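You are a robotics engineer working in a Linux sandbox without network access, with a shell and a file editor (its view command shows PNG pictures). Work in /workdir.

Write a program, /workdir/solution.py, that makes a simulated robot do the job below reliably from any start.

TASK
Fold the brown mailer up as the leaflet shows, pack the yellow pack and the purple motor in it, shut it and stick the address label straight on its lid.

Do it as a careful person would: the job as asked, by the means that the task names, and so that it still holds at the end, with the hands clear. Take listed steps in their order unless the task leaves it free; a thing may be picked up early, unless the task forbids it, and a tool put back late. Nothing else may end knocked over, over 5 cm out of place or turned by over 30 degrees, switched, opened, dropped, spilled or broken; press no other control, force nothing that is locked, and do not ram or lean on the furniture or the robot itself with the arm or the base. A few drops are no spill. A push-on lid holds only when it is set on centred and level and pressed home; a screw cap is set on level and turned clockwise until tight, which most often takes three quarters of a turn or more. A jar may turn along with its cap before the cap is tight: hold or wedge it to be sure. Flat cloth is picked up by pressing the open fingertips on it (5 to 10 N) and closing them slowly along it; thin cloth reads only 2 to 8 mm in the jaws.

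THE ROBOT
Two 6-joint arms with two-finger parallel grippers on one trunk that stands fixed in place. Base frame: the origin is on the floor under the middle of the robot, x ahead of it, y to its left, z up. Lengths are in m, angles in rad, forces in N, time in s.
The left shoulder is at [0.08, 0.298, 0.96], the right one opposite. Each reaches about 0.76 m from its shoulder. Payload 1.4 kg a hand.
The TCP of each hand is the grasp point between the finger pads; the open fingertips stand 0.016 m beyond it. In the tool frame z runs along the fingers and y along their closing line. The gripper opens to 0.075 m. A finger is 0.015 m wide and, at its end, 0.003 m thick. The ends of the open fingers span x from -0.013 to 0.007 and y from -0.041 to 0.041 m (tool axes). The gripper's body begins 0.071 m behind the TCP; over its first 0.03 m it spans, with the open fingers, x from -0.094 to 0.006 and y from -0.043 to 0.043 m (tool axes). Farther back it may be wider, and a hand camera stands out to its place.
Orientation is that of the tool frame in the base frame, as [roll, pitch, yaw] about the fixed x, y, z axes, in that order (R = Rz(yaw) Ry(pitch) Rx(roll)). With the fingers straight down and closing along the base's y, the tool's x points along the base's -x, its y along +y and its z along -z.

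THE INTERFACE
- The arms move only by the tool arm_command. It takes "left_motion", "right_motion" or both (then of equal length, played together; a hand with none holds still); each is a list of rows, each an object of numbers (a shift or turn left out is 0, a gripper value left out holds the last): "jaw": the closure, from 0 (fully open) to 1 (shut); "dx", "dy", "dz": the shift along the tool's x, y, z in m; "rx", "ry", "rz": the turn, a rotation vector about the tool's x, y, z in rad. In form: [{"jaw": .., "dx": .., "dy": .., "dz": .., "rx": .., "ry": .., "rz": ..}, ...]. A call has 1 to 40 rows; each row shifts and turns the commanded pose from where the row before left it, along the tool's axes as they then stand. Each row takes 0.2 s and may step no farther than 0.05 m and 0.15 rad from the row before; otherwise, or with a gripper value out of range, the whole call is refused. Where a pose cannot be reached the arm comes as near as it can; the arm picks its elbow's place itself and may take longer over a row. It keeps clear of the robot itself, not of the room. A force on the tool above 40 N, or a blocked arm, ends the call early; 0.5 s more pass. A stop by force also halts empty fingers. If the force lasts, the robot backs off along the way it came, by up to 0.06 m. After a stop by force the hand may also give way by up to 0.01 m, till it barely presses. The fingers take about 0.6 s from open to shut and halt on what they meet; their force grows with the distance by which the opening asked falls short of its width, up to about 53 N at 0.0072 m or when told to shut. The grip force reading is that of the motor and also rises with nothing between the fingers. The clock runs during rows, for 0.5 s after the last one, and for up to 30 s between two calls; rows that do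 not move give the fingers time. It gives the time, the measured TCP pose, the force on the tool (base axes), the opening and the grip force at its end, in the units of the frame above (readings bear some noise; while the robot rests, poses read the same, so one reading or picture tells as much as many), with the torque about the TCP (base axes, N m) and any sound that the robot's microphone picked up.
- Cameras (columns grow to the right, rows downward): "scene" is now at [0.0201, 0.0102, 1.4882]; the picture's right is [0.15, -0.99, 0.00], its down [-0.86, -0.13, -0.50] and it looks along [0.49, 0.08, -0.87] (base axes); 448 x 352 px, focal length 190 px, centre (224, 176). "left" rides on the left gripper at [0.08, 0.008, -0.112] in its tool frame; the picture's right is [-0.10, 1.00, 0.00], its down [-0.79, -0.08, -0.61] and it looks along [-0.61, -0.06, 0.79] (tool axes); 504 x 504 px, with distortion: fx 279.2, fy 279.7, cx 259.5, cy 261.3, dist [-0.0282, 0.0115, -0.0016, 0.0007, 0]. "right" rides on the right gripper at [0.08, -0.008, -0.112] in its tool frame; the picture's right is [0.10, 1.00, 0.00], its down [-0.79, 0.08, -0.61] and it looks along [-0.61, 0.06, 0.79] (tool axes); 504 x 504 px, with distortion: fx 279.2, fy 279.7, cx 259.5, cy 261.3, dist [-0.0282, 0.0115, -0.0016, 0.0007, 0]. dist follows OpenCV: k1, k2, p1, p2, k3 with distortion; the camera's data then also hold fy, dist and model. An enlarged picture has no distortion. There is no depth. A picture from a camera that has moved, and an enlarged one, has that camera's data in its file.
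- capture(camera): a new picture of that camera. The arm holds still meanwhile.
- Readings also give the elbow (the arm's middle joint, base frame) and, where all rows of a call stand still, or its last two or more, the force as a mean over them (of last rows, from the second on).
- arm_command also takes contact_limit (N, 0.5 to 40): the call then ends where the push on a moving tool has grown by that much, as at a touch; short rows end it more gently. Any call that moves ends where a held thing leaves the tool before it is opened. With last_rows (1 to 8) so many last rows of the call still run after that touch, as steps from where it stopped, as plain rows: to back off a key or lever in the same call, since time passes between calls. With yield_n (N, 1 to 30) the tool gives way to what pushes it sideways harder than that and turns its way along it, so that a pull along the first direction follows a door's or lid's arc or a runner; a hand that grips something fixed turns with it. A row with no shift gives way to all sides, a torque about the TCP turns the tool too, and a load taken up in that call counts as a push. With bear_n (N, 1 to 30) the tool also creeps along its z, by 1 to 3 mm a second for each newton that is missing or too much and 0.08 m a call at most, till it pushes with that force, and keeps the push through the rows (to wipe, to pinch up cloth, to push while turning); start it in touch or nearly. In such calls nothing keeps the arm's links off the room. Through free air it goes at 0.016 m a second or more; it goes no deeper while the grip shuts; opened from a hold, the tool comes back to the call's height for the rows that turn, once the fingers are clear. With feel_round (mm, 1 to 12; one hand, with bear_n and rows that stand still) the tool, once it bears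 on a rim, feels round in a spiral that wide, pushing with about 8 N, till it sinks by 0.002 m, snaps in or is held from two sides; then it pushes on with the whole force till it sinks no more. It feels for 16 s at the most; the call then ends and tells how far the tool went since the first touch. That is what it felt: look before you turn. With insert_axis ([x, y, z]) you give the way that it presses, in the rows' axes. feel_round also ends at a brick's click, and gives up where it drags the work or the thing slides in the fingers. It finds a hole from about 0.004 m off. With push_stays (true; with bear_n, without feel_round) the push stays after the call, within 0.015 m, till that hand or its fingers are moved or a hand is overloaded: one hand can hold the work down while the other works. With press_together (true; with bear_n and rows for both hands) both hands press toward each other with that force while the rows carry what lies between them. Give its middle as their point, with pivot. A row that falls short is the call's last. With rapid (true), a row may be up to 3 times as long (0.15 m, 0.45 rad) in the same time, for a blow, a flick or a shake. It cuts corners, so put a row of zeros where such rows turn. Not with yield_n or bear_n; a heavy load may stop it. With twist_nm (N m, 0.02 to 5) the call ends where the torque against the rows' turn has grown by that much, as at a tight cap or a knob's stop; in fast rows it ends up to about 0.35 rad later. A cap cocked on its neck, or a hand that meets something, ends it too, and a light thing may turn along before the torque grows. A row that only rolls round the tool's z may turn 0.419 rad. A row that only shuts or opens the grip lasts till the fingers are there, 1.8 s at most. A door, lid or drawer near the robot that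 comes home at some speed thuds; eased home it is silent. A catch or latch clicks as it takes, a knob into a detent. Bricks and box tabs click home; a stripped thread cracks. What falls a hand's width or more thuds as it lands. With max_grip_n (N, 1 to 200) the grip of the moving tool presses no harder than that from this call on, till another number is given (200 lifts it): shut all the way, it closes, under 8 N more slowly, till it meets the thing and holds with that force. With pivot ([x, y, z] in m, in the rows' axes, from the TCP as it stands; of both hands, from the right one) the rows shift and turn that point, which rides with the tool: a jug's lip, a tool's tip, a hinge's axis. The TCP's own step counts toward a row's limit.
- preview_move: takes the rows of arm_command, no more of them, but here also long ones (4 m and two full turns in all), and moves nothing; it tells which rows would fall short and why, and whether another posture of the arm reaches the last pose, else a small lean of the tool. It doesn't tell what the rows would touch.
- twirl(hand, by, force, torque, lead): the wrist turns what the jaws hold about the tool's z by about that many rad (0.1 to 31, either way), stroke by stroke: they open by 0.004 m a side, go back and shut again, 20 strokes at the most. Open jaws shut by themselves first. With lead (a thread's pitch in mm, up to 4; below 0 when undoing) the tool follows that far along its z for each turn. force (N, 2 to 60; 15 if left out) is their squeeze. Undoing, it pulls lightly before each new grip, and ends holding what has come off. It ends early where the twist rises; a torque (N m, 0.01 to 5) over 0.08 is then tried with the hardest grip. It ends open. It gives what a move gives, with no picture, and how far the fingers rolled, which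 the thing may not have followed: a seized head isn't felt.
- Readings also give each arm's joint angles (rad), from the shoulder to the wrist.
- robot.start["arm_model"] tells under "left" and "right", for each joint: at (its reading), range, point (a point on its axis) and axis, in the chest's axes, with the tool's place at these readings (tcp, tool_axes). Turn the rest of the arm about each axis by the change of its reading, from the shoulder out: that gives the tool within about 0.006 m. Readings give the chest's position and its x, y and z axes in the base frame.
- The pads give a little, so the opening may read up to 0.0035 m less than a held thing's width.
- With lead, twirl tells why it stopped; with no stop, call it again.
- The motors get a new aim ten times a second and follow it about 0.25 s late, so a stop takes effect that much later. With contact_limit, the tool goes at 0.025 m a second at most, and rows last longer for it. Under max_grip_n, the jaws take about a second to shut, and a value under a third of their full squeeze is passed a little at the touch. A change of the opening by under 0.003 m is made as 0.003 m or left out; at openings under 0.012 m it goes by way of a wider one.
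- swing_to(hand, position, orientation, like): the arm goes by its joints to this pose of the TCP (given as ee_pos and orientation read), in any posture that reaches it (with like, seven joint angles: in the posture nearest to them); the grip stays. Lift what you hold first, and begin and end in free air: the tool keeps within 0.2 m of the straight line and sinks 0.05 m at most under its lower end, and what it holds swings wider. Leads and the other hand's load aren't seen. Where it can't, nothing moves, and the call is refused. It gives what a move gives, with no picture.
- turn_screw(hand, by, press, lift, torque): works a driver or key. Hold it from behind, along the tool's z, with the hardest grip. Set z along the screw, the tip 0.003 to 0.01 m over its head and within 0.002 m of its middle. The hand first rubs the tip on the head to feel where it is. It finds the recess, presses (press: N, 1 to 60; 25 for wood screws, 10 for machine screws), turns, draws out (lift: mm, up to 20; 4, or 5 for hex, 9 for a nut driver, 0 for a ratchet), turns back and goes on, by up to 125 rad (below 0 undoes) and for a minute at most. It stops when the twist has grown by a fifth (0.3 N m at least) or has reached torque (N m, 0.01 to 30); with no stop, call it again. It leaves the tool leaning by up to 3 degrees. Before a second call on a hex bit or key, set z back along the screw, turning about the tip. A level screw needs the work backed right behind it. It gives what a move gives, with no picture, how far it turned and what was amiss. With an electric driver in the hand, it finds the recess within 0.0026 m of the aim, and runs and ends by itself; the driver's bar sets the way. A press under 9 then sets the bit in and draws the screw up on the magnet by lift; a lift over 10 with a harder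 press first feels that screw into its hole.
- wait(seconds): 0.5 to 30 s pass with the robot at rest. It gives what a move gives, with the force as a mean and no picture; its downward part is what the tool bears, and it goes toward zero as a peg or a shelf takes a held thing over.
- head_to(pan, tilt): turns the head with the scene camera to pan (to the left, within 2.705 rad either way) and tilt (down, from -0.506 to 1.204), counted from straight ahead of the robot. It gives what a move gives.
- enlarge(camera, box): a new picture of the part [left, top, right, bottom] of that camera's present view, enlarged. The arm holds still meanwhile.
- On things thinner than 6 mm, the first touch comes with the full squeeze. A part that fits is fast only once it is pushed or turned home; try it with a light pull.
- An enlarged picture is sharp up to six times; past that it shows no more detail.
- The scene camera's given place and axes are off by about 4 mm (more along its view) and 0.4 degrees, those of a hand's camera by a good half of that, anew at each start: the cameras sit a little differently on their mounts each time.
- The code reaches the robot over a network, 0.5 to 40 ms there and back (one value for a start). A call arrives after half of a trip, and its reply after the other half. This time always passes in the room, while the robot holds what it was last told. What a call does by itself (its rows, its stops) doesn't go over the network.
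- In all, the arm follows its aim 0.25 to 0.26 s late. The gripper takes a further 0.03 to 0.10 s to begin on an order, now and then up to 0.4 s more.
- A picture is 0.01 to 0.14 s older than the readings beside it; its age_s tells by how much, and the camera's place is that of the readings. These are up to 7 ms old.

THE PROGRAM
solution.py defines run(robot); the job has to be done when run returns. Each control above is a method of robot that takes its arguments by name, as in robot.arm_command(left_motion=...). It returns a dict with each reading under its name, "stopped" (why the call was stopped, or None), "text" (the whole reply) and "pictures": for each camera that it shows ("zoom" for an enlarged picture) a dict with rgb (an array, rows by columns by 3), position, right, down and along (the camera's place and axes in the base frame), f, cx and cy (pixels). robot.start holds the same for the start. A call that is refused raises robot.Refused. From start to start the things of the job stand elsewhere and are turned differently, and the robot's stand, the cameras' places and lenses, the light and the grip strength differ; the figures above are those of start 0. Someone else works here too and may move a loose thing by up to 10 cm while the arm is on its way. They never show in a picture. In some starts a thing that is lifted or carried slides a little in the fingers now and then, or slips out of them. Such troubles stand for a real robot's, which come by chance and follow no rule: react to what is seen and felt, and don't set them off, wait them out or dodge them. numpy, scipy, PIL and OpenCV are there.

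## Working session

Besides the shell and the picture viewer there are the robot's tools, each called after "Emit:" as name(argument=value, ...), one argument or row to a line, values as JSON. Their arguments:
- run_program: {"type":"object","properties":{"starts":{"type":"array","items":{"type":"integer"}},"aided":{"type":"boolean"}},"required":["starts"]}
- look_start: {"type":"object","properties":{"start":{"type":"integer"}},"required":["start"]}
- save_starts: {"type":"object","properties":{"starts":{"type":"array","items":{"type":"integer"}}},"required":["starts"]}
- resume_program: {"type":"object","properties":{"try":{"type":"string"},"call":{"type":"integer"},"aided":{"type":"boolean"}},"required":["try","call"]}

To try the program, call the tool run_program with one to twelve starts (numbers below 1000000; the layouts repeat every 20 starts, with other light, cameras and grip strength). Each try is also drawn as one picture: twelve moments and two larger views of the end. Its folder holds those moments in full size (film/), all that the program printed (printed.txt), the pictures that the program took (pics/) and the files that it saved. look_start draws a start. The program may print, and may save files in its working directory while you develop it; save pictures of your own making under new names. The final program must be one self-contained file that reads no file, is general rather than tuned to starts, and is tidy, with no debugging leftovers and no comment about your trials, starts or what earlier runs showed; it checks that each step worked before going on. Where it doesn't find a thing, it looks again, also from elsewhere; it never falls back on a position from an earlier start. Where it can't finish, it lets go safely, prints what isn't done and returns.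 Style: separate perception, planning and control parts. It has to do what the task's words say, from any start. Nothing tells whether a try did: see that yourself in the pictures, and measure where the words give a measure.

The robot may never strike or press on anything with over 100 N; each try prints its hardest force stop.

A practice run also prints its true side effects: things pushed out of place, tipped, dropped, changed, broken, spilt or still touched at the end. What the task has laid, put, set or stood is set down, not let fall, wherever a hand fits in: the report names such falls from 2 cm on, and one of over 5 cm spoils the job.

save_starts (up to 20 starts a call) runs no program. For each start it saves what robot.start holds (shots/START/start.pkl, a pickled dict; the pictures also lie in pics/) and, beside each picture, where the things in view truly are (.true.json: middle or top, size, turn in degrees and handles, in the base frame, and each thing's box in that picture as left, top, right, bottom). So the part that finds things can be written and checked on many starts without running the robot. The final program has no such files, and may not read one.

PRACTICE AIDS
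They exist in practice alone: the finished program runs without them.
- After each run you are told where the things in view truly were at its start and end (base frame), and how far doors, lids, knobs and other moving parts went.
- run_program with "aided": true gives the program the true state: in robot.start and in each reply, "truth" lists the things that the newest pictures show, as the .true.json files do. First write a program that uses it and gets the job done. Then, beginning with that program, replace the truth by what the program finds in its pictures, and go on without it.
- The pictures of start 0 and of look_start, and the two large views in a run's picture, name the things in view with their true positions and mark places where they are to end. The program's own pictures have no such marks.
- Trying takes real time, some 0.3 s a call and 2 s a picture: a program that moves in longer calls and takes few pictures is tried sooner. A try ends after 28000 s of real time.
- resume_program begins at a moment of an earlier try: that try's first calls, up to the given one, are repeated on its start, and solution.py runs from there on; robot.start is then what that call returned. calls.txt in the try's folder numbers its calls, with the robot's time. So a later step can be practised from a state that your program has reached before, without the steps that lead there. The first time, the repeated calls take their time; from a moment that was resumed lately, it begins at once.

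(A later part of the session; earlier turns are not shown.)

```bash
cd /workdir && ls && wc -l src/*.py dev.py off.py solution.py
```

```text
cal3.pkl
cal9.pkl
dev.py
devlib.py
kin.py
last.sh
mont.py
o1.py
o2.py
off.py
old
pics
runs
shots
solution.py
src
start0
t1.py
t2.py
t3.py
t4.py
t5.py
v
vis0.py
   92 src/a_geom.py
   93 src/b_arm.py
   61 src/c_box.py
   49 src/d_clear.py
   91 dev.py
   36 off.py
   19 solution.py
  441 total
```

```bash
cd /workdir && cat src/a_geom.py src/b_arm.py src/c_box.py src/d_clear.py
```

```text
import numpy as np
import cv2
from scipy.ndimage import map_coordinates
from scipy.optimize import least_squares
from scipy.spatial.transform import Rotation

HANDS = ("left", "right")
X, Y, Z = np.eye(3)
rad = np.radians


# ======================================================================================
# Geometry
# ======================================================================================
def unit(v):
    v = np.asarray(v, float)
    return v / np.linalg.norm(v)


def cross(a, b):
    return np.array([a[1] * b[2] - a[2] * b[1], a[2] * b[0] - a[0] * b[2], a[0] * b[1] - a[1] * b[0]])


def rot(vec):
    """Rotation matrix of a rotation vector."""
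    return cv2.Rodrigues(np.asarray(vec, float))[0]


def rotvec(R):
    w = 0.5 * np.array([R[2, 1] - R[1, 2], R[0, 2] - R[2, 0], R[1, 0] - R[0, 1]])
    s, c = np.sqrt(w @ w), 0.5 * (R[0, 0] + R[1, 1] + R[2, 2] - 1)
    if c < -0.9:
        return Rotation.from_matrix(R).as_rotvec()
    return w if s < 1e-9 else w * np.arctan2(s, c) / s


def dot(a, b):
    return (a * b).sum(-1)


def pose(p=(0, 0, 0), R=np.eye(3)):
    """A 4 x 4 pose, or a stack of them."""
    T = np.zeros(np.broadcast_shapes(np.shape(p)[:-1], np.shape(R)[:-2]) + (4, 4))
    T[..., :3, :3], T[..., :3, 3], T[..., 3, 3] = R, p, 1
    return T


def twist(x):
    """Pose of a shift followed by a rotation vector."""
    return pose(x[:3], rot(x[3:6]))


def inv(T):
    return pose(-T[:3, :3].T @ T[:3, 3], T[:3, :3].T)


def apply(T, P):
    return np.asarray(P, float) @ T[:3, :3].T + T[:3, 3]


def turn_about(point, vec):
    R = rot(vec)
    return pose(point - R @ point, R)


def shifted(T, d):
    return pose(T[:3, 3] + d, T[:3, :3])


def blend(A, B, s, point=(0, 0, 0)):
    """The pose a share s of the way from A to B, with the given tool point going straight."""
    R = A[:3, :3] @ rot(s * rotvec(A[:3, :3].T @ B[:3, :3]))
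    return pose((1 - s) * apply(A, point) + s * apply(B, point) - R @ point, R)


def axes(z, x=None, y=None):
    """Tool axes with the fingers along z and the tool's x (or y) as near as can be to the given way."""
    z = unit(z)
    x = cross(y, z) if x is None else np.asarray(x, float)
    x = unit(x - z * (x @ z))
    return np.column_stack([x, cross(z, x), z])


def wrap(a):
    return (a + np.pi) % (2 * np.pi) - np.pi


def yaw_of(T):
    return np.arctan2(T[1, 0], T[0, 0])


DOWN = axes(-Z, -X)


# ======================================================================================
# Arm model
# ======================================================================================
JOINTS = [0, 1, 3, 4, 5, 6]
SHOULDER_OUT, UPPER_ARM, FOREARM, FOREARM_BEND, WRIST = 0.02, 0.264, 0.2522, 0.2402, 0.074
TCP_FROM_WRIST = np.array([0.044, 0, 0.1663])
LINK_MASS = np.array([0, 1.4, 1.0, 0.45, 0.4, 0.75])
JOINT_FLEX = rad([0, 0.05, 0.06, 0.4, 0.6, 0.3])      # rad per N m, beyond the encoders
JOINT_STIFFNESS = np.array([80.0, 80.0, 80.0, 10.0, 10.0, 10.0])


class Arm:
    """Kinematics of one arm: as its motors read it, and as it truly stands after calibration.

    All methods take one pose or set of joint angles, or a stack of them."""

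    def __init__(self, start, hand):
        model = start["arm_model"][hand]
        self.hand, self.side = hand, 1.0 if hand == "left" else -1.0
        self.range = np.array(model["range"])[JOINTS]
        self.base = np.r_[model["point"][0][:2], model["point"][1][2]] + start["chest position"]
        self.set_errors(np.zeros(18))

    def set_errors(self, x):
        """x: six joint offsets, the twist of the arm's foot and that of its camera on the mount."""
        self.errors = np.array(x)
        foot = pose(self.base - 0.041 * Z)
        self.offset, self.foot, self.mount = self.errors[:6], foot @ twist(x[6:12]) @ inv(foot), twist(x[12:18])

    def chain(self, q):
        """Tool pose, joint points and joint axes at these joint angles."""
        q, s = np.moveaxis(np.asarray(q, float), -1, 0)[..., None], self.side
        out = np.cos(q[0]) * X - s * np.sin(q[0]) * Y
        across = np.cross(Z, out)
        along = lambda pitch: np.sin(pitch) * out + np.cos(pitch) * Z
        shoulder = self.base + SHOULDER_OUT * out
        elbow = shoulder + UPPER_ARM * along(q[1])
        knuckle = elbow + FOREARM * along(q[1] + q[2] - FOREARM_BEND)
        ahead, below = along(q[1] + q[2] + q[3]), along(q[1] + q[2] + q[3] + np.pi / 2)
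        wrist = knuckle + WRIST * ahead
        z = np.sin(q[4]) * ahead - s * np.cos(q[4]) * across
        x = np.cos(q[5]) * below - s * np.sin(q[5]) * np.cross(z, below)
        R = np.stack([x, np.cross(z, x), z], -1)
        points = np.stack([self.base + 0 * out, shoulder, elbow, knuckle, wrist, wrist], -2)
        turned = np.stack([0 * out - s * Z, across, across, across, -s * below, -s * z], -2)
        return pose(wrist + R @ TCP_FROM_WRIST, R), points, turned

    def solve(self, T):
        """Joint angles of the bare chain for a pose; out of reach, the elbow's lies under its range."""
        s, x, z = self.side, T[..., :3, 0], T[..., :3, 2]
        wrist = T[..., :3, 3] - T[..., :3, :3] @ TCP_FROM_WRIST - self.base
        yaw = np.arctan2(wrist[..., 1], wrist[..., 0])
        out = np.cos(yaw)[..., None] * X + np.sin(yaw)[..., None] * Y
        pitch = np.arctan2(-z[..., 2], dot(z, out)) + np.pi / 2
        pitch = np.where(pitch < 0, pitch + 2 * np.pi, pitch)
        below = np.cos(pitch)[..., None] * out - np.sin(pitch)[..., None] * Z
        r, h = dot(wrist, out) - SHOULDER_OUT - WRIST * np.sin(pitch), wrist[..., 2] - WRIST * np.cos(pitch)
        c = (r * r + h * h - UPPER_ARM ** 2 - FOREARM ** 2) / (2 * UPPER_ARM * FOREARM)
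        bend = np.arccos(np.clip(c, -1, 1))
        q1 = np.arctan2(r, h) - np.arctan2(FOREARM * np.sin(bend), UPPER_ARM + FOREARM * np.cos(bend))
        q2 = bend + FOREARM_BEND - np.maximum(c - 1, 0) * 10
        return np.stack([-s * yaw, q1, q2, pitch - q1 - q2, np.arccos(np.clip(-s * dot(z, np.cross(Z, out)), -1, 1)),
                         np.arctan2(-s * dot(x, np.cross(z, below)), dot(x, below))], -1)

    def sag(self, q):
        """How far the links' weight bends each joint beyond its reading."""
        T, P, A = self.chain(q)
        com = np.concatenate([P[..., :1, :], (P[..., 1:5, :] + P[..., 2:, :]) / 2,
                              (T @ [-0.044, 0, -0.09, 1])[..., None, :3]], -2)
        beyond = np.triu(np.ones((6, 6))) * LINK_MASS
        lever = beyond @ com - beyond.sum(1)[:, None] * P
        return JOINT_FLEX * 9.81 * (A[..., 1] * lever[..., 0] - A[..., 0] * lever[..., 1])

    def true_pose(self, q):
        return self.foot @ self.chain(q + self.offset + self.sag(q))[0]

    def joints_for(self, T):
        """Motor readings at which the tool truly stands at T."""
        q = self.solve(inv(self.foot) @ T) - self.offset
        return q - self.sag(q - self.sag(q))

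    def slack(self, q):
        """How far, in rad, these joint angles lie inside the range in which the arm works well."""
        low = np.maximum(self.range[:, 0], [-2, -0.15, 0.55, -2, 0.3, -3])
        high = np.minimum(self.range[:, 1], [2, 2, 2.8, 2, np.pi - 0.3, 3])
        return np.minimum(q - low, high - q).min(-1)

    def lead(self, q, force, point):
        """How far the motors' aim must lead for the tool to push with this force at a tool point."""
        T, P, A = self.chain(q + self.offset)
        return np.cross(A, apply(T, point) - P) @ force * (1 / JOINT_STIFFNESS + JOINT_FLEX)


# ======================================================================================
# The mailer: its panels, in the frame of its base (x to the right, y to the lid, z up)
# ======================================================================================
CARD = 0.003
HINGES = {"base": None, "front": ("base", (0, -0.0515, 0), -X), "back": ("base", (0, 0.0515, 0), X),
          "lid": ("back", (0, 0.1165, 0), X), "tuck": ("lid", (0, 0.216, 0), X)}


def both_halves(half):
    return np.array(half + [(-u, v) for u, v in half[::-1]])


OUTLINES = {"base": both_halves([(0.083, -0.0515), (0.083, 0.0515)]),
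            "front": both_halves([(0.080, -0.1165), (0.080, -0.0515)]),
            "back": both_halves([(0.080, 0.0515), (0.080, 0.1165)]),
            "lid": both_halves([(0.0724, 0.1165), (0.0724, 0.216)]),
            "tuck": both_halves([(0.068, 0.216), (0.067, 0.255), (0.062, 0.269), (0.050, 0.275)])}
EAR = np.array([(0.080, 0.0545), (0.1272, 0.0545), (0.1272, 0.099), (0.103, 0.1135), (0.080, 0.1135)])
for side, tag in ((-1, "L"), (1, "R")):
    for name, parent, crease, outline in (
            ("front ear", "front", 0.080, EAR * (1, -1)), ("back ear", "back", 0.080, EAR),
            ("outer", "base", 0.083, [(0.083, -0.053), (0.148, -0.053), (0.148, 0.053), (0.083, 0.053)]),
            ("top", "outer" + tag, 0.148, [(0.148, -0.049), (0.155, -0.049), (0.155, 0.049), (0.148, 0.049)]),
            ("inner", "top" + tag, 0.155, [(0.155, -0.049), (0.2182, -0.0455), (0.2182, 0.0455), (0.155, 0.049)]),
            ("wing", "lid", 0.0724, [(0.0724, 0.118), (0.095, 0.124), (0.115, 0.140), (0.128, 0.162), (0.128, 0.19),
                                     (0.0724, 0.209)])):
        HINGES[name + tag] = (parent, (side * crease, 0, 0), -side * Y)
        OUTLINES[name + tag] = np.array(outline) * (side, 1)


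def panel_pose(name, angles):
    """Carries points of the flat blank to where they lie on this panel at these fold angles."""
    if name == "base":
        return np.eye(4)
    parent, point, axis = HINGES[name]
    return panel_pose(parent, angles) @ turn_about(np.array(point), axis * angles.get(name, 0.0))


def inside_outline(outline, P, margin=0.0):
    edge = np.roll(outline, -1, 0) - outline
    normal = np.c_[edge[:, 1], -edge[:, 0]] / np.linalg.norm(edge, axis=1)[:, None]
    normal *= np.sign(dot(normal, outline - outline.mean(0)))[:, None]
    return (P[..., :2] @ normal.T - dot(normal, outline)).max(-1) < margin


def spread_over(outline, gap=0.009):
    """Points along the rim of a panel and over its face."""
    rim = [np.linspace(a, b, int(np.linalg.norm(b - a) / gap) + 1, endpoint=False)
           for a, b in zip(outline, np.roll(outline, -1, 0))]
    grid = np.stack(np.meshgrid(*[np.arange(a, b, 1.6 * gap) for a, b in zip(outline.min(0), outline.max(0))]), -1)
    P = np.vstack(rim + [grid[inside_outline(outline, grid, -0.006)]])
    return np.c_[P, np.zeros(len(P))]


PANEL_POINTS = {name: spread_over(outline) for name, outline in OUTLINES.items()}


def card_points(angles, without=()):
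    return np.vstack([apply(panel_pose(name, angles), P) for name, P in PANEL_POINTS.items() if name not in without])


# ======================================================================================
# Clearance of a hand and its wrist
# ======================================================================================
TIP = np.array([-0.003, 0, 0.016])
FINGER_LENGTH, FINGER_SPREAD, FINGER_WEDGE = 0.087, 0.93, 0.30


def to_segment(P, a, b):
    d = b - a
    t = np.clip(dot(P - a, d) / dot(d, d), 0, 1)
    off = P - a - t[..., None] * d
    return np.sqrt(dot(off, off))


def hand_clearance(P, opening):
    """Room between points (in the tool frame) and the hand; the fingertips are allowed to touch."""
    x, y, s = P[..., 0], np.abs(P[..., 1]), TIP[2] - P[..., 2]
    across = y - opening / 2
    finger = np.maximum.reduce([-s, s - FINGER_LENGTH, x - 0.007, (-0.013 - FINGER_SPREAD * s - x) * 0.73,
                                (across - 0.003 - FINGER_WEDGE * s) * 0.96, -across - (opening < 0.002)])
    finger = finger + np.clip(0.012 - 0.3 * s, 0, 0.012) * (1 + np.maximum(finger, 0) / 0.004)
    body = np.maximum.reduce([np.abs(x + 0.044) - 0.05, y - 0.045, np.abs(s - 0.102) - 0.015])
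    housing = np.maximum(np.hypot(x + 0.044, y) - 0.032, np.abs(s - 0.16) - 0.05)
    camera = np.sqrt((x - 0.082) ** 2 + y * y + (s - 0.132) ** 2) - 0.026
    stalk = np.maximum(np.hypot(y, s - 0.136) - 0.012, np.abs(x - 0.03) - 0.05)
    return np.minimum.reduce([finger, body, housing, camera, stalk])


def hand_points(opening):
    """Points on the surface of a hand, in the tool frame."""
    P = [(0.007 - k * (0.02 + FINGER_SPREAD * s), sign * (opening / 2 + 0.003 + FINGER_WEDGE * s), TIP[2] - s)
         for s in (0, 0.02, 0.04, 0.06, 0.08) for k in (0, 0.5, 1) for sign in (-1, 1)]
    P += [(x, y, z) for x in np.linspace(-0.094, 0.006, 5) for y in (-0.045, 0, 0.045) for z in (-0.071, -0.101)]
    P += [(0.032 * np.cos(a) - 0.044, 0.032 * np.sin(a), z) for a in np.arange(6) * 1.047 for z in (-0.13, -0.17)]
    P += [(0.082 + 0.017 * a, 0.02 * b, -0.116 + 0.017 * c) for a in (-1, 1) for b in (-1, 1) for c in (-1, 1)]
    return np.array(P + [(0.02, 0, -0.12), (0.05, 0, -0.12)])


def wrist_balls(arm, q):
    """Middles of balls of WRIST_RADIUS that cover the wrist and the forearm's end."""
    _, P, A = arm.chain(q)
    elbow, knuckle, wrist, motor = P[..., 2, :], P[..., 3, :], P[..., 4, :], arm.side * A[..., 4, :]
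    return np.stack([wrist, wrist + 0.055 * motor, (wrist + knuckle) / 2 + 0.04 * motor, knuckle,
                     0.75 * knuckle + 0.25 * elbow, 0.5 * (knuckle + elbow)], -2)


WRIST_RADIUS = 0.04
```

```bash
cd /workdir && cat dev.py off.py solution.py
```

```text
import pickle,time,os,glob
for f in ['a_geom','b_arm','c_box','d_clear']: exec(open(f'/workdir/src/{f}.py').read())
np.set_printoptions(precision=4,suppress=True,linewidth=200)
deg=np.degrees
class W:
    def __init__(s,T,jaw=None,F=None,pt=TIP): s.T,s.jaw,s.F,s.pt=T,jaw,np.zeros(3) if F is None else np.array(F,float),np.array(pt,float)
def at(p,R,pt=TIP,jaw=None,F=None): return W(pose(np.array(p)-R@pt,R),jaw,F,pt)
def low_tip(R,opening=0.075,inner=True):
    sg=-np.sign(R[2,1]); return np.array([-0.003,sg*(opening/2+(0 if inner else 0.003)),0.016])
def aim(az,tilt,roll):
    """box frame: fingers point to azimuth az (0=+u, 90=+v), tilted; roll = azimuth of the tool x before tilting"""
    az,tilt,roll=rad(az),rad(tilt),rad(roll)
    return rot(tilt*np.array([np.sin(az),-np.cos(az),0]))@axes(-Z,[np.cos(roll),np.sin(roll),0])
class Bot:
    def __init__(s,robot,n):
        s.robot=robot; st=pickle.load(open(f'/workdir/shots/{n}/start.pkl','rb')); s.scene=st['pictures']['scene']
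        s.arm={h:Arm(st,h) for h in HANDS}; cal=pickle.load(open(f'/workdir/cal{n}.pkl','rb'))
        for h in HANDS: s.arm[h].set_errors(cal[h])
        s.note(robot.start); s.cmd={};s.way={}
        for h in HANDS: s.sync(h)
        s.n=0; s.id=n; s.keep={}
        if robot.start['t']>0:
            f=sorted(glob.glob('/workdir/runs/*/mark_%d_%.2f.pkl'%(n,robot.start['t'])))[-1]; s.cmd,s.keep,w,s.n,s.r=pickle.load(open(f,'rb')); s.way={h:W(*w[h]) for h in w}
    def mark(s,tag=''):
        print('MARK',tag,s.n); pickle.dump((s.cmd,s.keep,{h:(w.T,w.jaw,w.F,w.pt) for h,w in s.way.items()},s.n,{k:v for k,v in s.r.items() if k!='pictures'}),open('mark_%d_%.2f.pkl'%(s.id,s.r['t']),'wb'))
    def note(s,r):
        s.n=getattr(s,'n',0)+1
        if 'left_ee_pos' in r: s.r=r
        s.last=r; return r
    def joints(s,h): return np.array(s.r[h+'_joint angles'])[JOINTS]
    def read(s,h): return pose(s.r[h+'_ee_pos'],Rotation.from_euler('xyz',s.r[h+'_orientation']).as_matrix())
    def true(s,h): return s.arm[h].true_pose(s.joints(h))
    def sync(s,h): s.cmd[h]=s.read(h); s.way[h]=W(s.true(h))
    def go(s,step=0.03,turn=0.13,left=None,right=None,**o):
        ways={h:w for h,w in (('left',left),('right',right)) if w}; rows={h:[] for h in ways}
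        for k in range(max(map(len,ways.values()))):
            seg={h:w[k] for h,w in ways.items() if k<len(w)}; n=1
            for h,w in seg.items():
                a=s.way[h]; n=max(n,np.linalg.norm(apply(a.T,w.pt)-apply(w.T,w.pt))/step,np.linalg.norm(a.T[:3,3]-w.T[:3,3])/0.035,np.linalg.norm(rotvec(a.T[:3,:3].T@w.T[:3,:3]))/turn,np.linalg.norm(a.F-w.F)/2)
            n=int(np.ceil(n-1e-6))
            for h in ways:
                if h not in seg: rows[h]+=[{}]*n; continue
                a,w,A=s.way[h],seg[h],s.arm[h]
                for i in range(1,n+1):
                    q=A.joints_for(blend(a.T,w.T,i/n,w.pt))
                    qc=q+A.lead(q,a.F,a.pt)*(1-i/n)+A.lead(q,w.F,w.pt)*i/n
                    if A.slack(qc)<-0.01: raise RuntimeError(('MISS',h,k,i,n,qc.round(2)))
                    T=A.chain(qc)[0]; D=inv(s.cmd[h])@T; d,r=D[:3,3],rotvec(D[:3,:3])
                    f=min(1,0.049/(np.linalg.norm(d)+1e-9),0.148/(np.linalg.norm(r)+1e-9)); d,r=d*f,r*f
                    s.cmd[h]=s.cmd[h]@twist(np.r_[d,r]); row=dict(zip(['dx','dy','dz','rx','ry','rz'],np.r_[d,r].tolist()))
                    if w.jaw is not None: row['jaw']=w.jaw
                    rows[h].append(row)
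                s.way[h]=w
        n=len(next(iter(rows.values())))
        for k in range(0,n,40):
            r=s.note(s.robot.arm_command(**{h+'_motion':v[k:k+40] for h,v in rows.items()},**o))
            odd=[l for l in r['text'].split('\n') if not l.startswith(('t:','left_','right_','chest','head','truth','left joints allow','right joints allow'))]
            if odd and not r['stopped']: print('TEXT',str(odd)[:400])
            if r['stopped']:
                print('STOP',r['stopped'][:150])
                for h in rows: s.sync(h)
                break
        return r
    def jaw(s,h,j,n=1,**o): return s.note(s.robot.arm_command(**{h+'_motion':[{'jaw':j}]*n},**o))
    def show(s,h,tag=''):
        T=s.true(h); w=s.way[h]; R=s.keep.get('B',np.eye(4))[:3,:3]
        print(tag,h[0],'err',np.round(1000*(apply(T,w.pt)-apply(w.T,w.pt))@R,1),'rot',np.round(np.degrees(rotvec(T[:3,:3]@w.T[:3,:3].T))@R,0),'F',np.round(s.r[h+'_wrist_force']@R,0),'open',s.r[h+'_opening'])
    def cap(s,c): return s.note(s.robot.capture(camera=c))['pictures'][c]
    def zoom(s,P,half=0.2,draw=False):
        p=s.scene; d=np.array(P)-p['position']; z=d@p['along']
        u,v=p['cx']+p['f']*d@p['right']/z,p['cy']+p['f']*d@p['down']/z; w=p['f']*half/z
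        p=s.note(s.robot.enlarge(camera='scene',box=[int(u-w),int(v-w*.785),int(u+w),int(v+w*.785)]))['pictures']['zoom']
        pickle.dump((p,{h:s.joints(h) for h in HANDS},{h:s.r[h+'_opening'] for h in HANDS},s.last.get('truth')),open('z_%03d.pkl'%s.n,'wb'))
        return p
    def wait(s,t): s.note(s.robot.wait(seconds=t))
    def st(s,tag='',only=None):
        A=s.ang(); t=[t for t in s.last.get('truth') or [] if t['name']=='brown mailer']
        print(tag,' '.join('%s=%.0f'%(k.replace('front ear','fe').replace('back ear','be'),deg(A[k])) for k in sorted(A) if (any(o in k for o in only.split()) if only else abs(A[k])>0.02)),*[(t['centre'],t['yaw'],t['tilt']) for t in t])
    def box(s):
        t=[t for t in s.last['truth'] if t['name']=='brown mailer'][0]
        s.keep['B']=pose([t['centre'][0],t['centre'][1],0.7505],rot(Z*rad(t['yaw']))); return s.keep['B']
    def ang(s):
        A={}
        for t in s.last.get('truth') or []:
            if 'now' not in t or not t['name'].startswith('brown mailer'): continue
            w=t['name'].split()[2:]; sd={'left':'L','right':'R'}.get(w[0],''); n=' '.join(w[1:] if sd else w)
            A[{'front wall':'front','back wall':'back','tuck flap':'tuck','outer wall':'outer','wall top':'top','inner wall':'inner','lid wing':'wing'}.get(n,n)+sd]=rad(t['now'])
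        return A
    # box-frame waypoint
    def w(s,p,R,pt=TIP,jaw=None,F=None):
        B=s.keep['B']; return at(apply(B,p),B[:3,:3]@R,pt,jaw,None if F is None else B[:3,:3]@np.array(F,float))
exec(open('/workdir/dev.py').read())
ST=pickle.load(open('/workdir/shots/3/start.pkl','rb')); ARM={h:Arm(ST,h) for h in HANDS}
def BOX(x=0.415,y=-0.01,yaw=-90): return pose([x,y,0.7505],rot(Z*rad(yaw)))
def grid(az=range(0,360,15),tilt=range(0,70,10),roll=range(0,360,15)):
    K=[(a,t,r) for t in tilt for a in (az if t else [0]) for r in roll]; return np.array(K),np.array([aim(*k) for k in K])
def evalu(h,B,p,R,ang,opening=0,pt=TIP,extra=None,without=()):
    """R stack in box frame. returns T, slack, clearance"""
    T=pose(np.asarray(p)-(R@np.asarray(pt)[...,None])[...,0],R); q=ARM[h].solve(B@T); sl=ARM[h].slack(q); cl=np.full(len(R),-1.); ok=np.where(sl>-0.05)[0]
    C=card_points({k:rad(v) for k,v in ang.items()},without); C=C[C[:,2]>0.004]
    if extra is not None: C=np.vstack([C,extra])
    HP=hand_points(opening); 
    for k in range(0,len(ok),100):
        i=ok[k:k+100]; t=T[i]
        fl=((t[:,2,:3]@HP.T)+t[:,2,3:]-0.0015+np.clip(0.015-0.3*(0.016-HP[:,2]),0,1)*3).min(1)
        wb=apply(inv(B),wrist_balls(ARM[h],q[i])); c=np.minimum(fl,wb[...,2].min(1)-WRIST_RADIUS)
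        pl=lambda p: np.hypot(np.maximum(p[...,0]-0.17,0),np.maximum(p[...,2]-0.86,0))
        c=np.minimum(c,np.minimum(pl(apply(B,(t[:,None,:3,:3]@HP[:,:,None])[...,0]+t[:,None,:3,3])).min(1),pl(apply(B,wb)).min(1)-WRIST_RADIUS)-0.005)
        if len(C):
            c=np.minimum(c,hand_clearance((C[None]-t[:,None,:3,3])@t[:,:3,:3],opening).min(1))
            c=np.minimum(c,np.sqrt(((wb[:,:,None]-C[None,None,::3])**2).sum(-1).min((1,2)))-WRIST_RADIUS)
        for nm,ol in OUTLINES.items():
            if nm in without: continue
            Q=inv(panel_pose(nm,{k:rad(v) for k,v in ang.items()}))@t; E=np.array([[(0.007-kk*(0.02+0.93*s),sg*(opening/2+0.003+0.3*s),0.016-s) for kk in (0,1) for sg in (-1,1)] for s in (0.004,0.087)])
            a,b=[(Q[:,None,:3,:3]@e[:,:,None])[...,0]+Q[:,None,:3,3] for e in E]; f=a[...,2]/(a[...,2]-b[...,2]+1e-12)
            hit=((f>0)&(f<1)&inside_outline(ol,a+f[...,None]*(b-a))).any(1); c=np.where(hit,np.minimum(c,-0.005),c)
        cl[i]=c
    return T,sl,cl
def other(h,B,p,R,opening=0,pt=TIP):
    T=pose(np.asarray(p)-R@pt,R); q=ARM[h].solve(B@T); wb=apply(inv(B),wrist_balls(ARM[h],q))
    D=np.vstack([np.eye(3),-np.eye(3),np.array([[a,b,c] for a in(-1,1) for b in (-1,1) for c in (-1,1)])/3**.5])
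    return np.vstack([apply(T,hand_points(opening)),(wb[:,None]+D*WRIST_RADIUS).reshape(-1,3)])
def top(K,sl,cl,n=6,cap=0.02):
    sc=np.minimum(np.minimum(sl*0.06,cl),cap)+0.02*np.minimum(sl*0.06,0.04)+0.02*np.minimum(cl,0.04); i=np.argsort(-sc)[:n]
    return '; '.join('%s s%.2f c%.0f'%(tuple(K[j].tolist()),sl[j],1000*cl[j]) for j in i)
def arc(name,ang,flat,a,off=0):
    A={k:rad(v) for k,v in dict(ang,**{name:a}).items()}; T=panel_pose(name,A); return apply(T,[flat[0],flat[1],off])
exec(open('/workdir/dev.py').read())
def run(robot):
    b=Bot(robot,3); B=b.box(); c=B[:3,3]; w=b.w
    RH=aim(180,25,0); H=np.array([0.03,-0.015,0.0015]); RA=aim(90,30,180); op=0.03; pt=low_tip(RA,op); u=0.025; ph=np.array([0.007,0,0.016])
    b.go(right=[w(H+[0,0,0.08],RH,ph,jaw=1-0.03/0.075),w(H+[0,0,0.004],RH,ph)],left=[w((u,-0.123,0.06),RA,pt,jaw=1-op/0.075),w((u,-0.123,0.004),RA,pt)])
    b.zoom(c,0.3)
    def arc(a,F=9,r=0.065,t=3.2): a=rad(a); return w((u,-0.0515-r*np.cos(a),r*np.sin(a)),RA,pt,F=[0,F*np.cos(a)+t*np.sin(a),-F*np.sin(a)+t*np.cos(a)])
    for N in (3,4.5,6,8,10):
        b.box()
        b.go(left=[w((u,-0.125,0.01),RA,pt),w((u,-0.123,0.0),RA,pt,F=[0,0,-3])],right=[w(H,RH,ph,F=[0,0,-20])])
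        b.go(left=[w((u,-0.1165,0.0),RA,pt,F=[0,3,-3])],step=0.004)
        b.go(left=[w((u,-0.1165,0.0),RA,pt,F=[0,N,-3])],right=[w(H,RH,ph,F=[0,-0.4*N,-20])]); b.show('left',N); b.show('right'); b.st()
        for a in (0,4,8,12,16,22,30,40):
            b.go(left=[arc(a,N,t=min(3.,0.27*a))],step=0.006); b.show('left',a); b.st('    ','front')
            if b.ang()['front']<rad(a)/3-0.02: break
        else: break
        b.go(left=[arc(20,0,t=0),arc(20,0,r=0.08,t=0)],right=[w(H,RH,ph,F=[0,0,-20])]); b.st('released')
    b.go(left=[arc(35,0,t=0),arc(35,0,r=0.08,t=0)],right=[w(H,RH,ph,F=[0,0,-20])]); b.st('released'); b.mark()
    b.go(right=[w(H,RH,ph),w(H+[0,0,0.02],RH,ph)]); b.st()
```

View /workdir/start0/pics/000_scene.png

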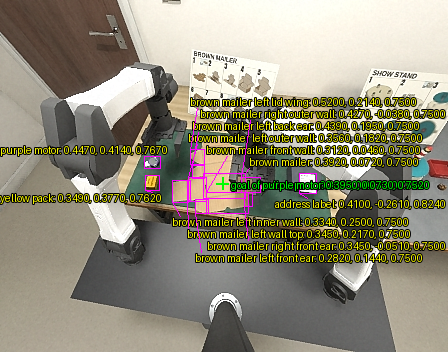

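```bash
cd /workdir && ls runs runs/026_start3 runs/026_start3/* pics v old && cat shots/3/pics/*scene*.true.json | python3 -c "
import json,sys
d=json.load(sys.stdin)
for t in (d if isinstance(d,list) else d.get('things',d)): print(json.dumps(t)[:330])
"; cat vis0.py; cat mont.py
```

```text
runs/026_start3/calls.txt
runs/026_start3/film.png
runs/026_start3/mark_3_32.80.pkl
runs/026_start3/printed.txt
runs/026_start3/solution.py
runs/026_start3/z_002.pkl

old:
b_arm_poe.py
dev1.py

pics:

runs:
002_start0
003_start0
004_start0
005_start3
006_start3
007_start3
008_start3
009_start3
010_start3
011_start3
012_start3
012_start9
013_start3
014_start3
015_start3
016_start3
017_start3
018_start3
019_start3
020_start3
021_start3
022_start3
023_start3
024_start3
025_start3
026_start3

runs/026_start3:
calls.txt
film
film.png
mark_3_32.80.pkl
pics
printed.txt
solution.py
z_002.pkl

runs/026_start3/film:
00_0s.png
01_5s.png
02_5s.png
03_11s.png
04_16s.png
05_16s.png
06_22s.png
07_22s.png
08_27s.png
09_33s.png
10_33s.png
11_35s.png

runs/026_start3/pics:
000_left.json
000_left.png
000_right.json
000_right.png
000_scene.json
000_scene.png
002_zoom.json
002_zoom.png

v:
a.png
m0.png
m1.png
{"name": "brown mailer", "centre": [0.415, -0.01, 0.75], "size": [0.166, 0.103, 0.003], "yaw": -90.0, "tilt": 0, "foot_top_z": [0.749, 0.752], "box": [204, 179, 240, 199]}
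{"name": "yellow pack", "centre": [0.58, 0.354, 0.762], "size": [0.056, 0.04, 0.026], "yaw": -41.0, "tilt": 0, "foot_top_z": [0.749, 0.775]}
{"name": "brown mailer inside", "top": [0.419, -0.01, 0.752], "size": [0.122, 0.076], "yaw": -90.0}
{"name": "purple motor", "centre": [0.569, 0.187, 0.767], "size": [0.072, 0.066, 0.036], "yaw": 68.0, "tilt": 0, "foot_top_z": [0.749, 0.785], "box": [177, 157, 190, 168]}
{"name": "address label", "centre": [0.418, -0.325, 0.824], "size": [0.06, 0.08, 0.0], "yaw": -90.0, "tilt": 0, "foot_top_z": [0.823, 0.825], "box": [285, 171, 301, 187]}
{"name": "brown mailer left inner wall", "centre": [0.415, 0.177, 0.75], "handles": [[0.415, 0.201, 0.75]], "moves": "turns", "axis": [1.0, 0.0, 0.0], "pivot": [0.415, 0.145, 0.75], "now": -0.0, "shut_open": [90.0, 0.0], "box": [175, 181, 190, 199]}
{"name": "brown mailer left wall top", "centre": [0.415, 0.142, 0.75], "moves": "turns", "axis": [1.0, 0.0, 0.0], "pivot": [0.415, 0.138, 0.75], "now": -0.0, "shut_open": [90.0, 0.0]}
{"name": "brown mailer right front ear", "centre": [0.332, -0.113, 0.75], "handles": [[0.336, -0.129, 0.75]], "moves": "turns", "axis": [-1.0, 0.0, 0.0], "pivot": [0.33, -0.09, 0.75], "now": -0.0, "shut_open": [90.0, 0.0], "box": [239, 198, 251, 211]}
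{"name": "brown mailer left front ear", "centre": [0.332, 0.093, 0.75], "handles": [[0.336, 0.109, 0.75]], "moves": "turns", "axis": [1.0, 0.0, 0.0], "pivot": [0.33, 0.07, 0.75], "now": -0.0, "shut_open": [90.0, 0.0], "box": [194, 200, 205, 212]}
{"name": "brown mailer left outer wall", "centre": [0.415, 0.106, 0.75], "moves": "turns", "axis": [1.0, 0.0, 0.0], "pivot": [0.415, 0.073, 0.75], "now": -0.0, "shut_open": [90.0, 0.0], "box": [190, 180, 205, 200]}
{"name": "brown mailer right wall top", "centre": [0.415, -0.162, 0.75], "moves": "turns", "axis": [-1.0, 0.0, 0.0], "pivot": [0.415, -0.158, 0.75], "now": -0.0, "shut_open": [90.0, 0.0]}
{"name": "brown mailer right outer wall", "centre": [0.415, -0.126, 0.75], "moves": "turns", "axis": [-1.0, 0.0, 0.0], "pivot": [0.415, -0.093, 0.75], "now": 0.0, "shut_open": [90.0, 0.0], "box": [238, 179, 254, 199]}
{"name": "brown mailer right inner wall", "centre": [0.415, -0.197, 0.75], "handles": [[0.415, -0.221, 0.75]], "moves": "turns", "axis": [-1.0, 0.0, 0.0], "pivot": [0.415, -0.165, 0.75], "now": -0.0, "shut_open": [90.0, 0.0], "box": [253, 179, 269, 197]}
{"name": "brown mailer front wall", "centre": [0.331, -0.01, 0.75], "moves": "turns", "axis": [0.0, 1.0, 0.0], "pivot": [0.364, -0.01, 0.75], "now": 0.0, "shut_open": [90.0, 0.0], "box": [204, 198, 241, 213]}
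{"name": "brown mailer left back ear", "centre": [0.498, 0.093, 0.75], "handles": [[0.494, 0.109, 0.75]], "moves": "turns", "axis": [1.0, 0.0, 0.0], "pivot": [0.5, 0.07, 0.75], "now": 0.0, "shut_open": [90.0, 0.0], "box": [196, 169, 206, 180]}
{"name": "brown mailer right back ear", "centre": [0.498, -0.113, 0.75], "handles": [[0.494, -0.129, 0.75]], "moves": "turns", "axis": [-1.0, 0.0, 0.0], "pivot": [0.5, -0.09, 0.75], "now": 0.0, "shut_open": [90.0, 0.0], "box": [237, 169, 246, 179]}
import numpy as np, cv2
from scipy.spatial.transform import Rotation as Ro
from scipy.ndimage import map_coordinates
HALF=[[(0.010,-0.1165),(0.080,-0.1165)],[(0.083,-0.1135),(0.103,-0.1135),(0.1272,-0.099),(0.1272,-0.058)],[(0.130,-0.053),(0.148,-0.053)],[(0.150,-0.049),(0.2182,-0.0455),(0.2182,-0.012)],[(0.2182,0.012),(0.2182,0.0455),(0.150,0.049)],[(0.148,0.053),(0.130,0.053)],[(0.1272,0.058),(0.1272,0.099),(0.103,0.1135)],[(0.128,0.162),(0.128,0.19),(0.0728,0.209)],[(0.068,0.218),(0.067,0.255)],[(0.05,0.275),(0,0.275)]]
def samples(step=0.004):
    P=[];N=[]
    for ch in HALF:
        for a,b in zip(ch[:-1],ch[1:]):
            a=np.array(a);b=np.array(b);L=np.linalg.norm(b-a);n=max(1,int(L/step)); t=(b-a)/L
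            for k in range(n):
                p=a+(b-a)*(k+.5)/n
                for s in(1,-1): P.append([s*p[0],p[1],0.0015]);N.append([s*t[1],-t[0],0])
    return np.array(P),np.array(N)
SP,SN=samples()
def proj(p,X):
    x=X[...,0]/X[...,2];y=X[...,1]/X[...,2]
    if 'dist' in p:
        k1,k2,p1,p2,k3=p['dist'];r=np.minimum(x*x+y*y,4);g=1+k1*r+k2*r*r
        x,y=x*g+2*p1*x*y+p2*(r+2*x*x),y*g+p1*(r+2*y*y)+2*p2*x*y
    return np.stack([p['cx']+p['f']*x-0.5,p['cy']+p.get('fy',p['f'])*y-0.5],-1)
def camT(p):
    T=np.eye(4);T[:3,:3]=Ro.from_matrix(np.array([p['right'],p['down'],p['along']]).T).as_matrix();T[:3,3]=p['position'];return T
def expT(x):
    T=np.eye(4);T[:3,:3]=Ro.from_rotvec(x[3:]).as_matrix();T[:3,3]=x[:3];return T
def logT(T): return np.r_[T[:3,3],Ro.from_matrix(T[:3,:3]).as_rotvec()]
def app(T,P): return P@T[:3,:3].T+T[:3,3]
inv=np.linalg.inv
def boxT(c,yaw): return expT(np.r_[c[0],c[1],0.7505,0,0,np.radians(yaw)])
def fit_flat(p,B,draw=None):
    """B: blank pose in world. returns the corrected camera pose in world"""
    C0=camT(p); im=cv2.GaussianBlur(p['rgb'].astype('f4'),(0,0),0.6)
    rg=(im[...,0]-im[...,1])/(im[...,0]+im[...,1]+10); h,w=rg.shape
    x=np.zeros(6); sig=np.r_[[0.02]*3,[0.08]*3]
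    f=lambda x,P: proj(p,app(inv(C0@expT(x))@B,P))
    for L in (36,24,14,8,5,3,3):
        uv=f(x,SP); t=f(x,SP+np.cross([0,0,1],SN)*1e-3)-uv; n=np.c_[t[:,1],-t[:,0]]; n/=np.linalg.norm(n,axis=1)[:,None]
        n*=np.sign(((f(x,SP+SN*1e-3)-uv)*n).sum(1))[:,None]
        s=np.arange(-L-6,L+6.1,0.5); Q=uv[:,None]+n[:,None]*s[:,None]
        red=map_coordinates(im[...,0],[Q[...,1],Q[...,0]],order=1,cval=np.nan); col=map_coordinates(rg,[Q[...,1],Q[...,0]],order=1,cval=np.nan)
        g=np.nan_to_num(red[:,11:-13]-red[:,13:-11]); ok=(col[:,6:-18]>0.035)&(col[:,24:]<-0.05)
        g=g*ok; sc=g*np.exp(-(s[12:-12]/L)**2); k=np.clip(sc.argmax(1),1,g.shape[1]-2); i=np.arange(len(k))
        a,b,c=g[i,k-1],g[i,k],g[i,k+1]; d=s[12:-12][k]+0.5*np.clip(0.5*(a-c)/(a-2*b+c-1e-6),-1,1)
        m=(b>8)&(app(inv(C0@expT(x))@B,SP)[:,2]>0.03); tgt=uv+n*d[:,None]
        for it in range(4):
            u=f(x,SP[m]); r=((tgt[m]-u)*n[m]).sum(1)
            J=np.stack([((f(x+e*1e-5,SP[m])-u)*n[m]).sum(1)/1e-5 for e in np.eye(6)],1)
            W=1/(1+(r/(L/4))**2)/(L/3)**2
            x=x+np.linalg.solve(J.T@(J*W[:,None])+np.diag(1/sig**2),J.T@(W*r)-x/sig**2)
    if draw is not None:
        o=p['rgb'][...,::-1].copy()
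        for q,mm in zip(f(x,SP),m):
            if abs(q).max()<2000: cv2.circle(o,tuple(np.int32(q*16)),12,(255,0,255) if mm else (255,255,0),-1,cv2.LINE_AA,4)
        draw.append(o)
    R=np.full(len(SP),np.nan);R[m]=r
    return C0@expT(x),R
import sys,glob,os
from PIL import Image,ImageDraw
def last(): return sorted(glob.glob('runs/*'))[-1]
def mont(fs,cols=3,w=640,out='v/a.png'):
    ims=[Image.open(f) for f in fs]
    h=int(w*max(i.size[1]/i.size[0] for i in ims))
    W=Image.new('RGB',(w*min(cols,len(fs)),h*((len(fs)+cols-1)//cols)))
    for j,(f,im) in enumerate(zip(fs,ims)):
        im=im.convert('RGB').resize((w,int(w*im.size[1]/im.size[0])),Image.LANCZOS)
        ImageDraw.Draw(im).text((3,3),os.path.basename(f),fill=(255,0,0))
        W.paste(im,((j%cols)*w,(j//cols)*h))
    W.save(out)
if __name__=='__main__':
    pat=sys.argv[1]; 
    fs=[]
    for p in pat.split(','):
        fs+=sorted(glob.glob(p if p.startswith(('runs','v/','shots')) else last()+'/'+p))
    cols=int(sys.argv[2]) if len(sys.argv)>2 else 3; w=int(sys.argv[3]) if len(sys.argv)>3 else 560
    if len(sys.argv)>4: fs=eval('fs[%s]'%sys.argv[4])
    print(len(fs)); mont(fs,cols,w)
```

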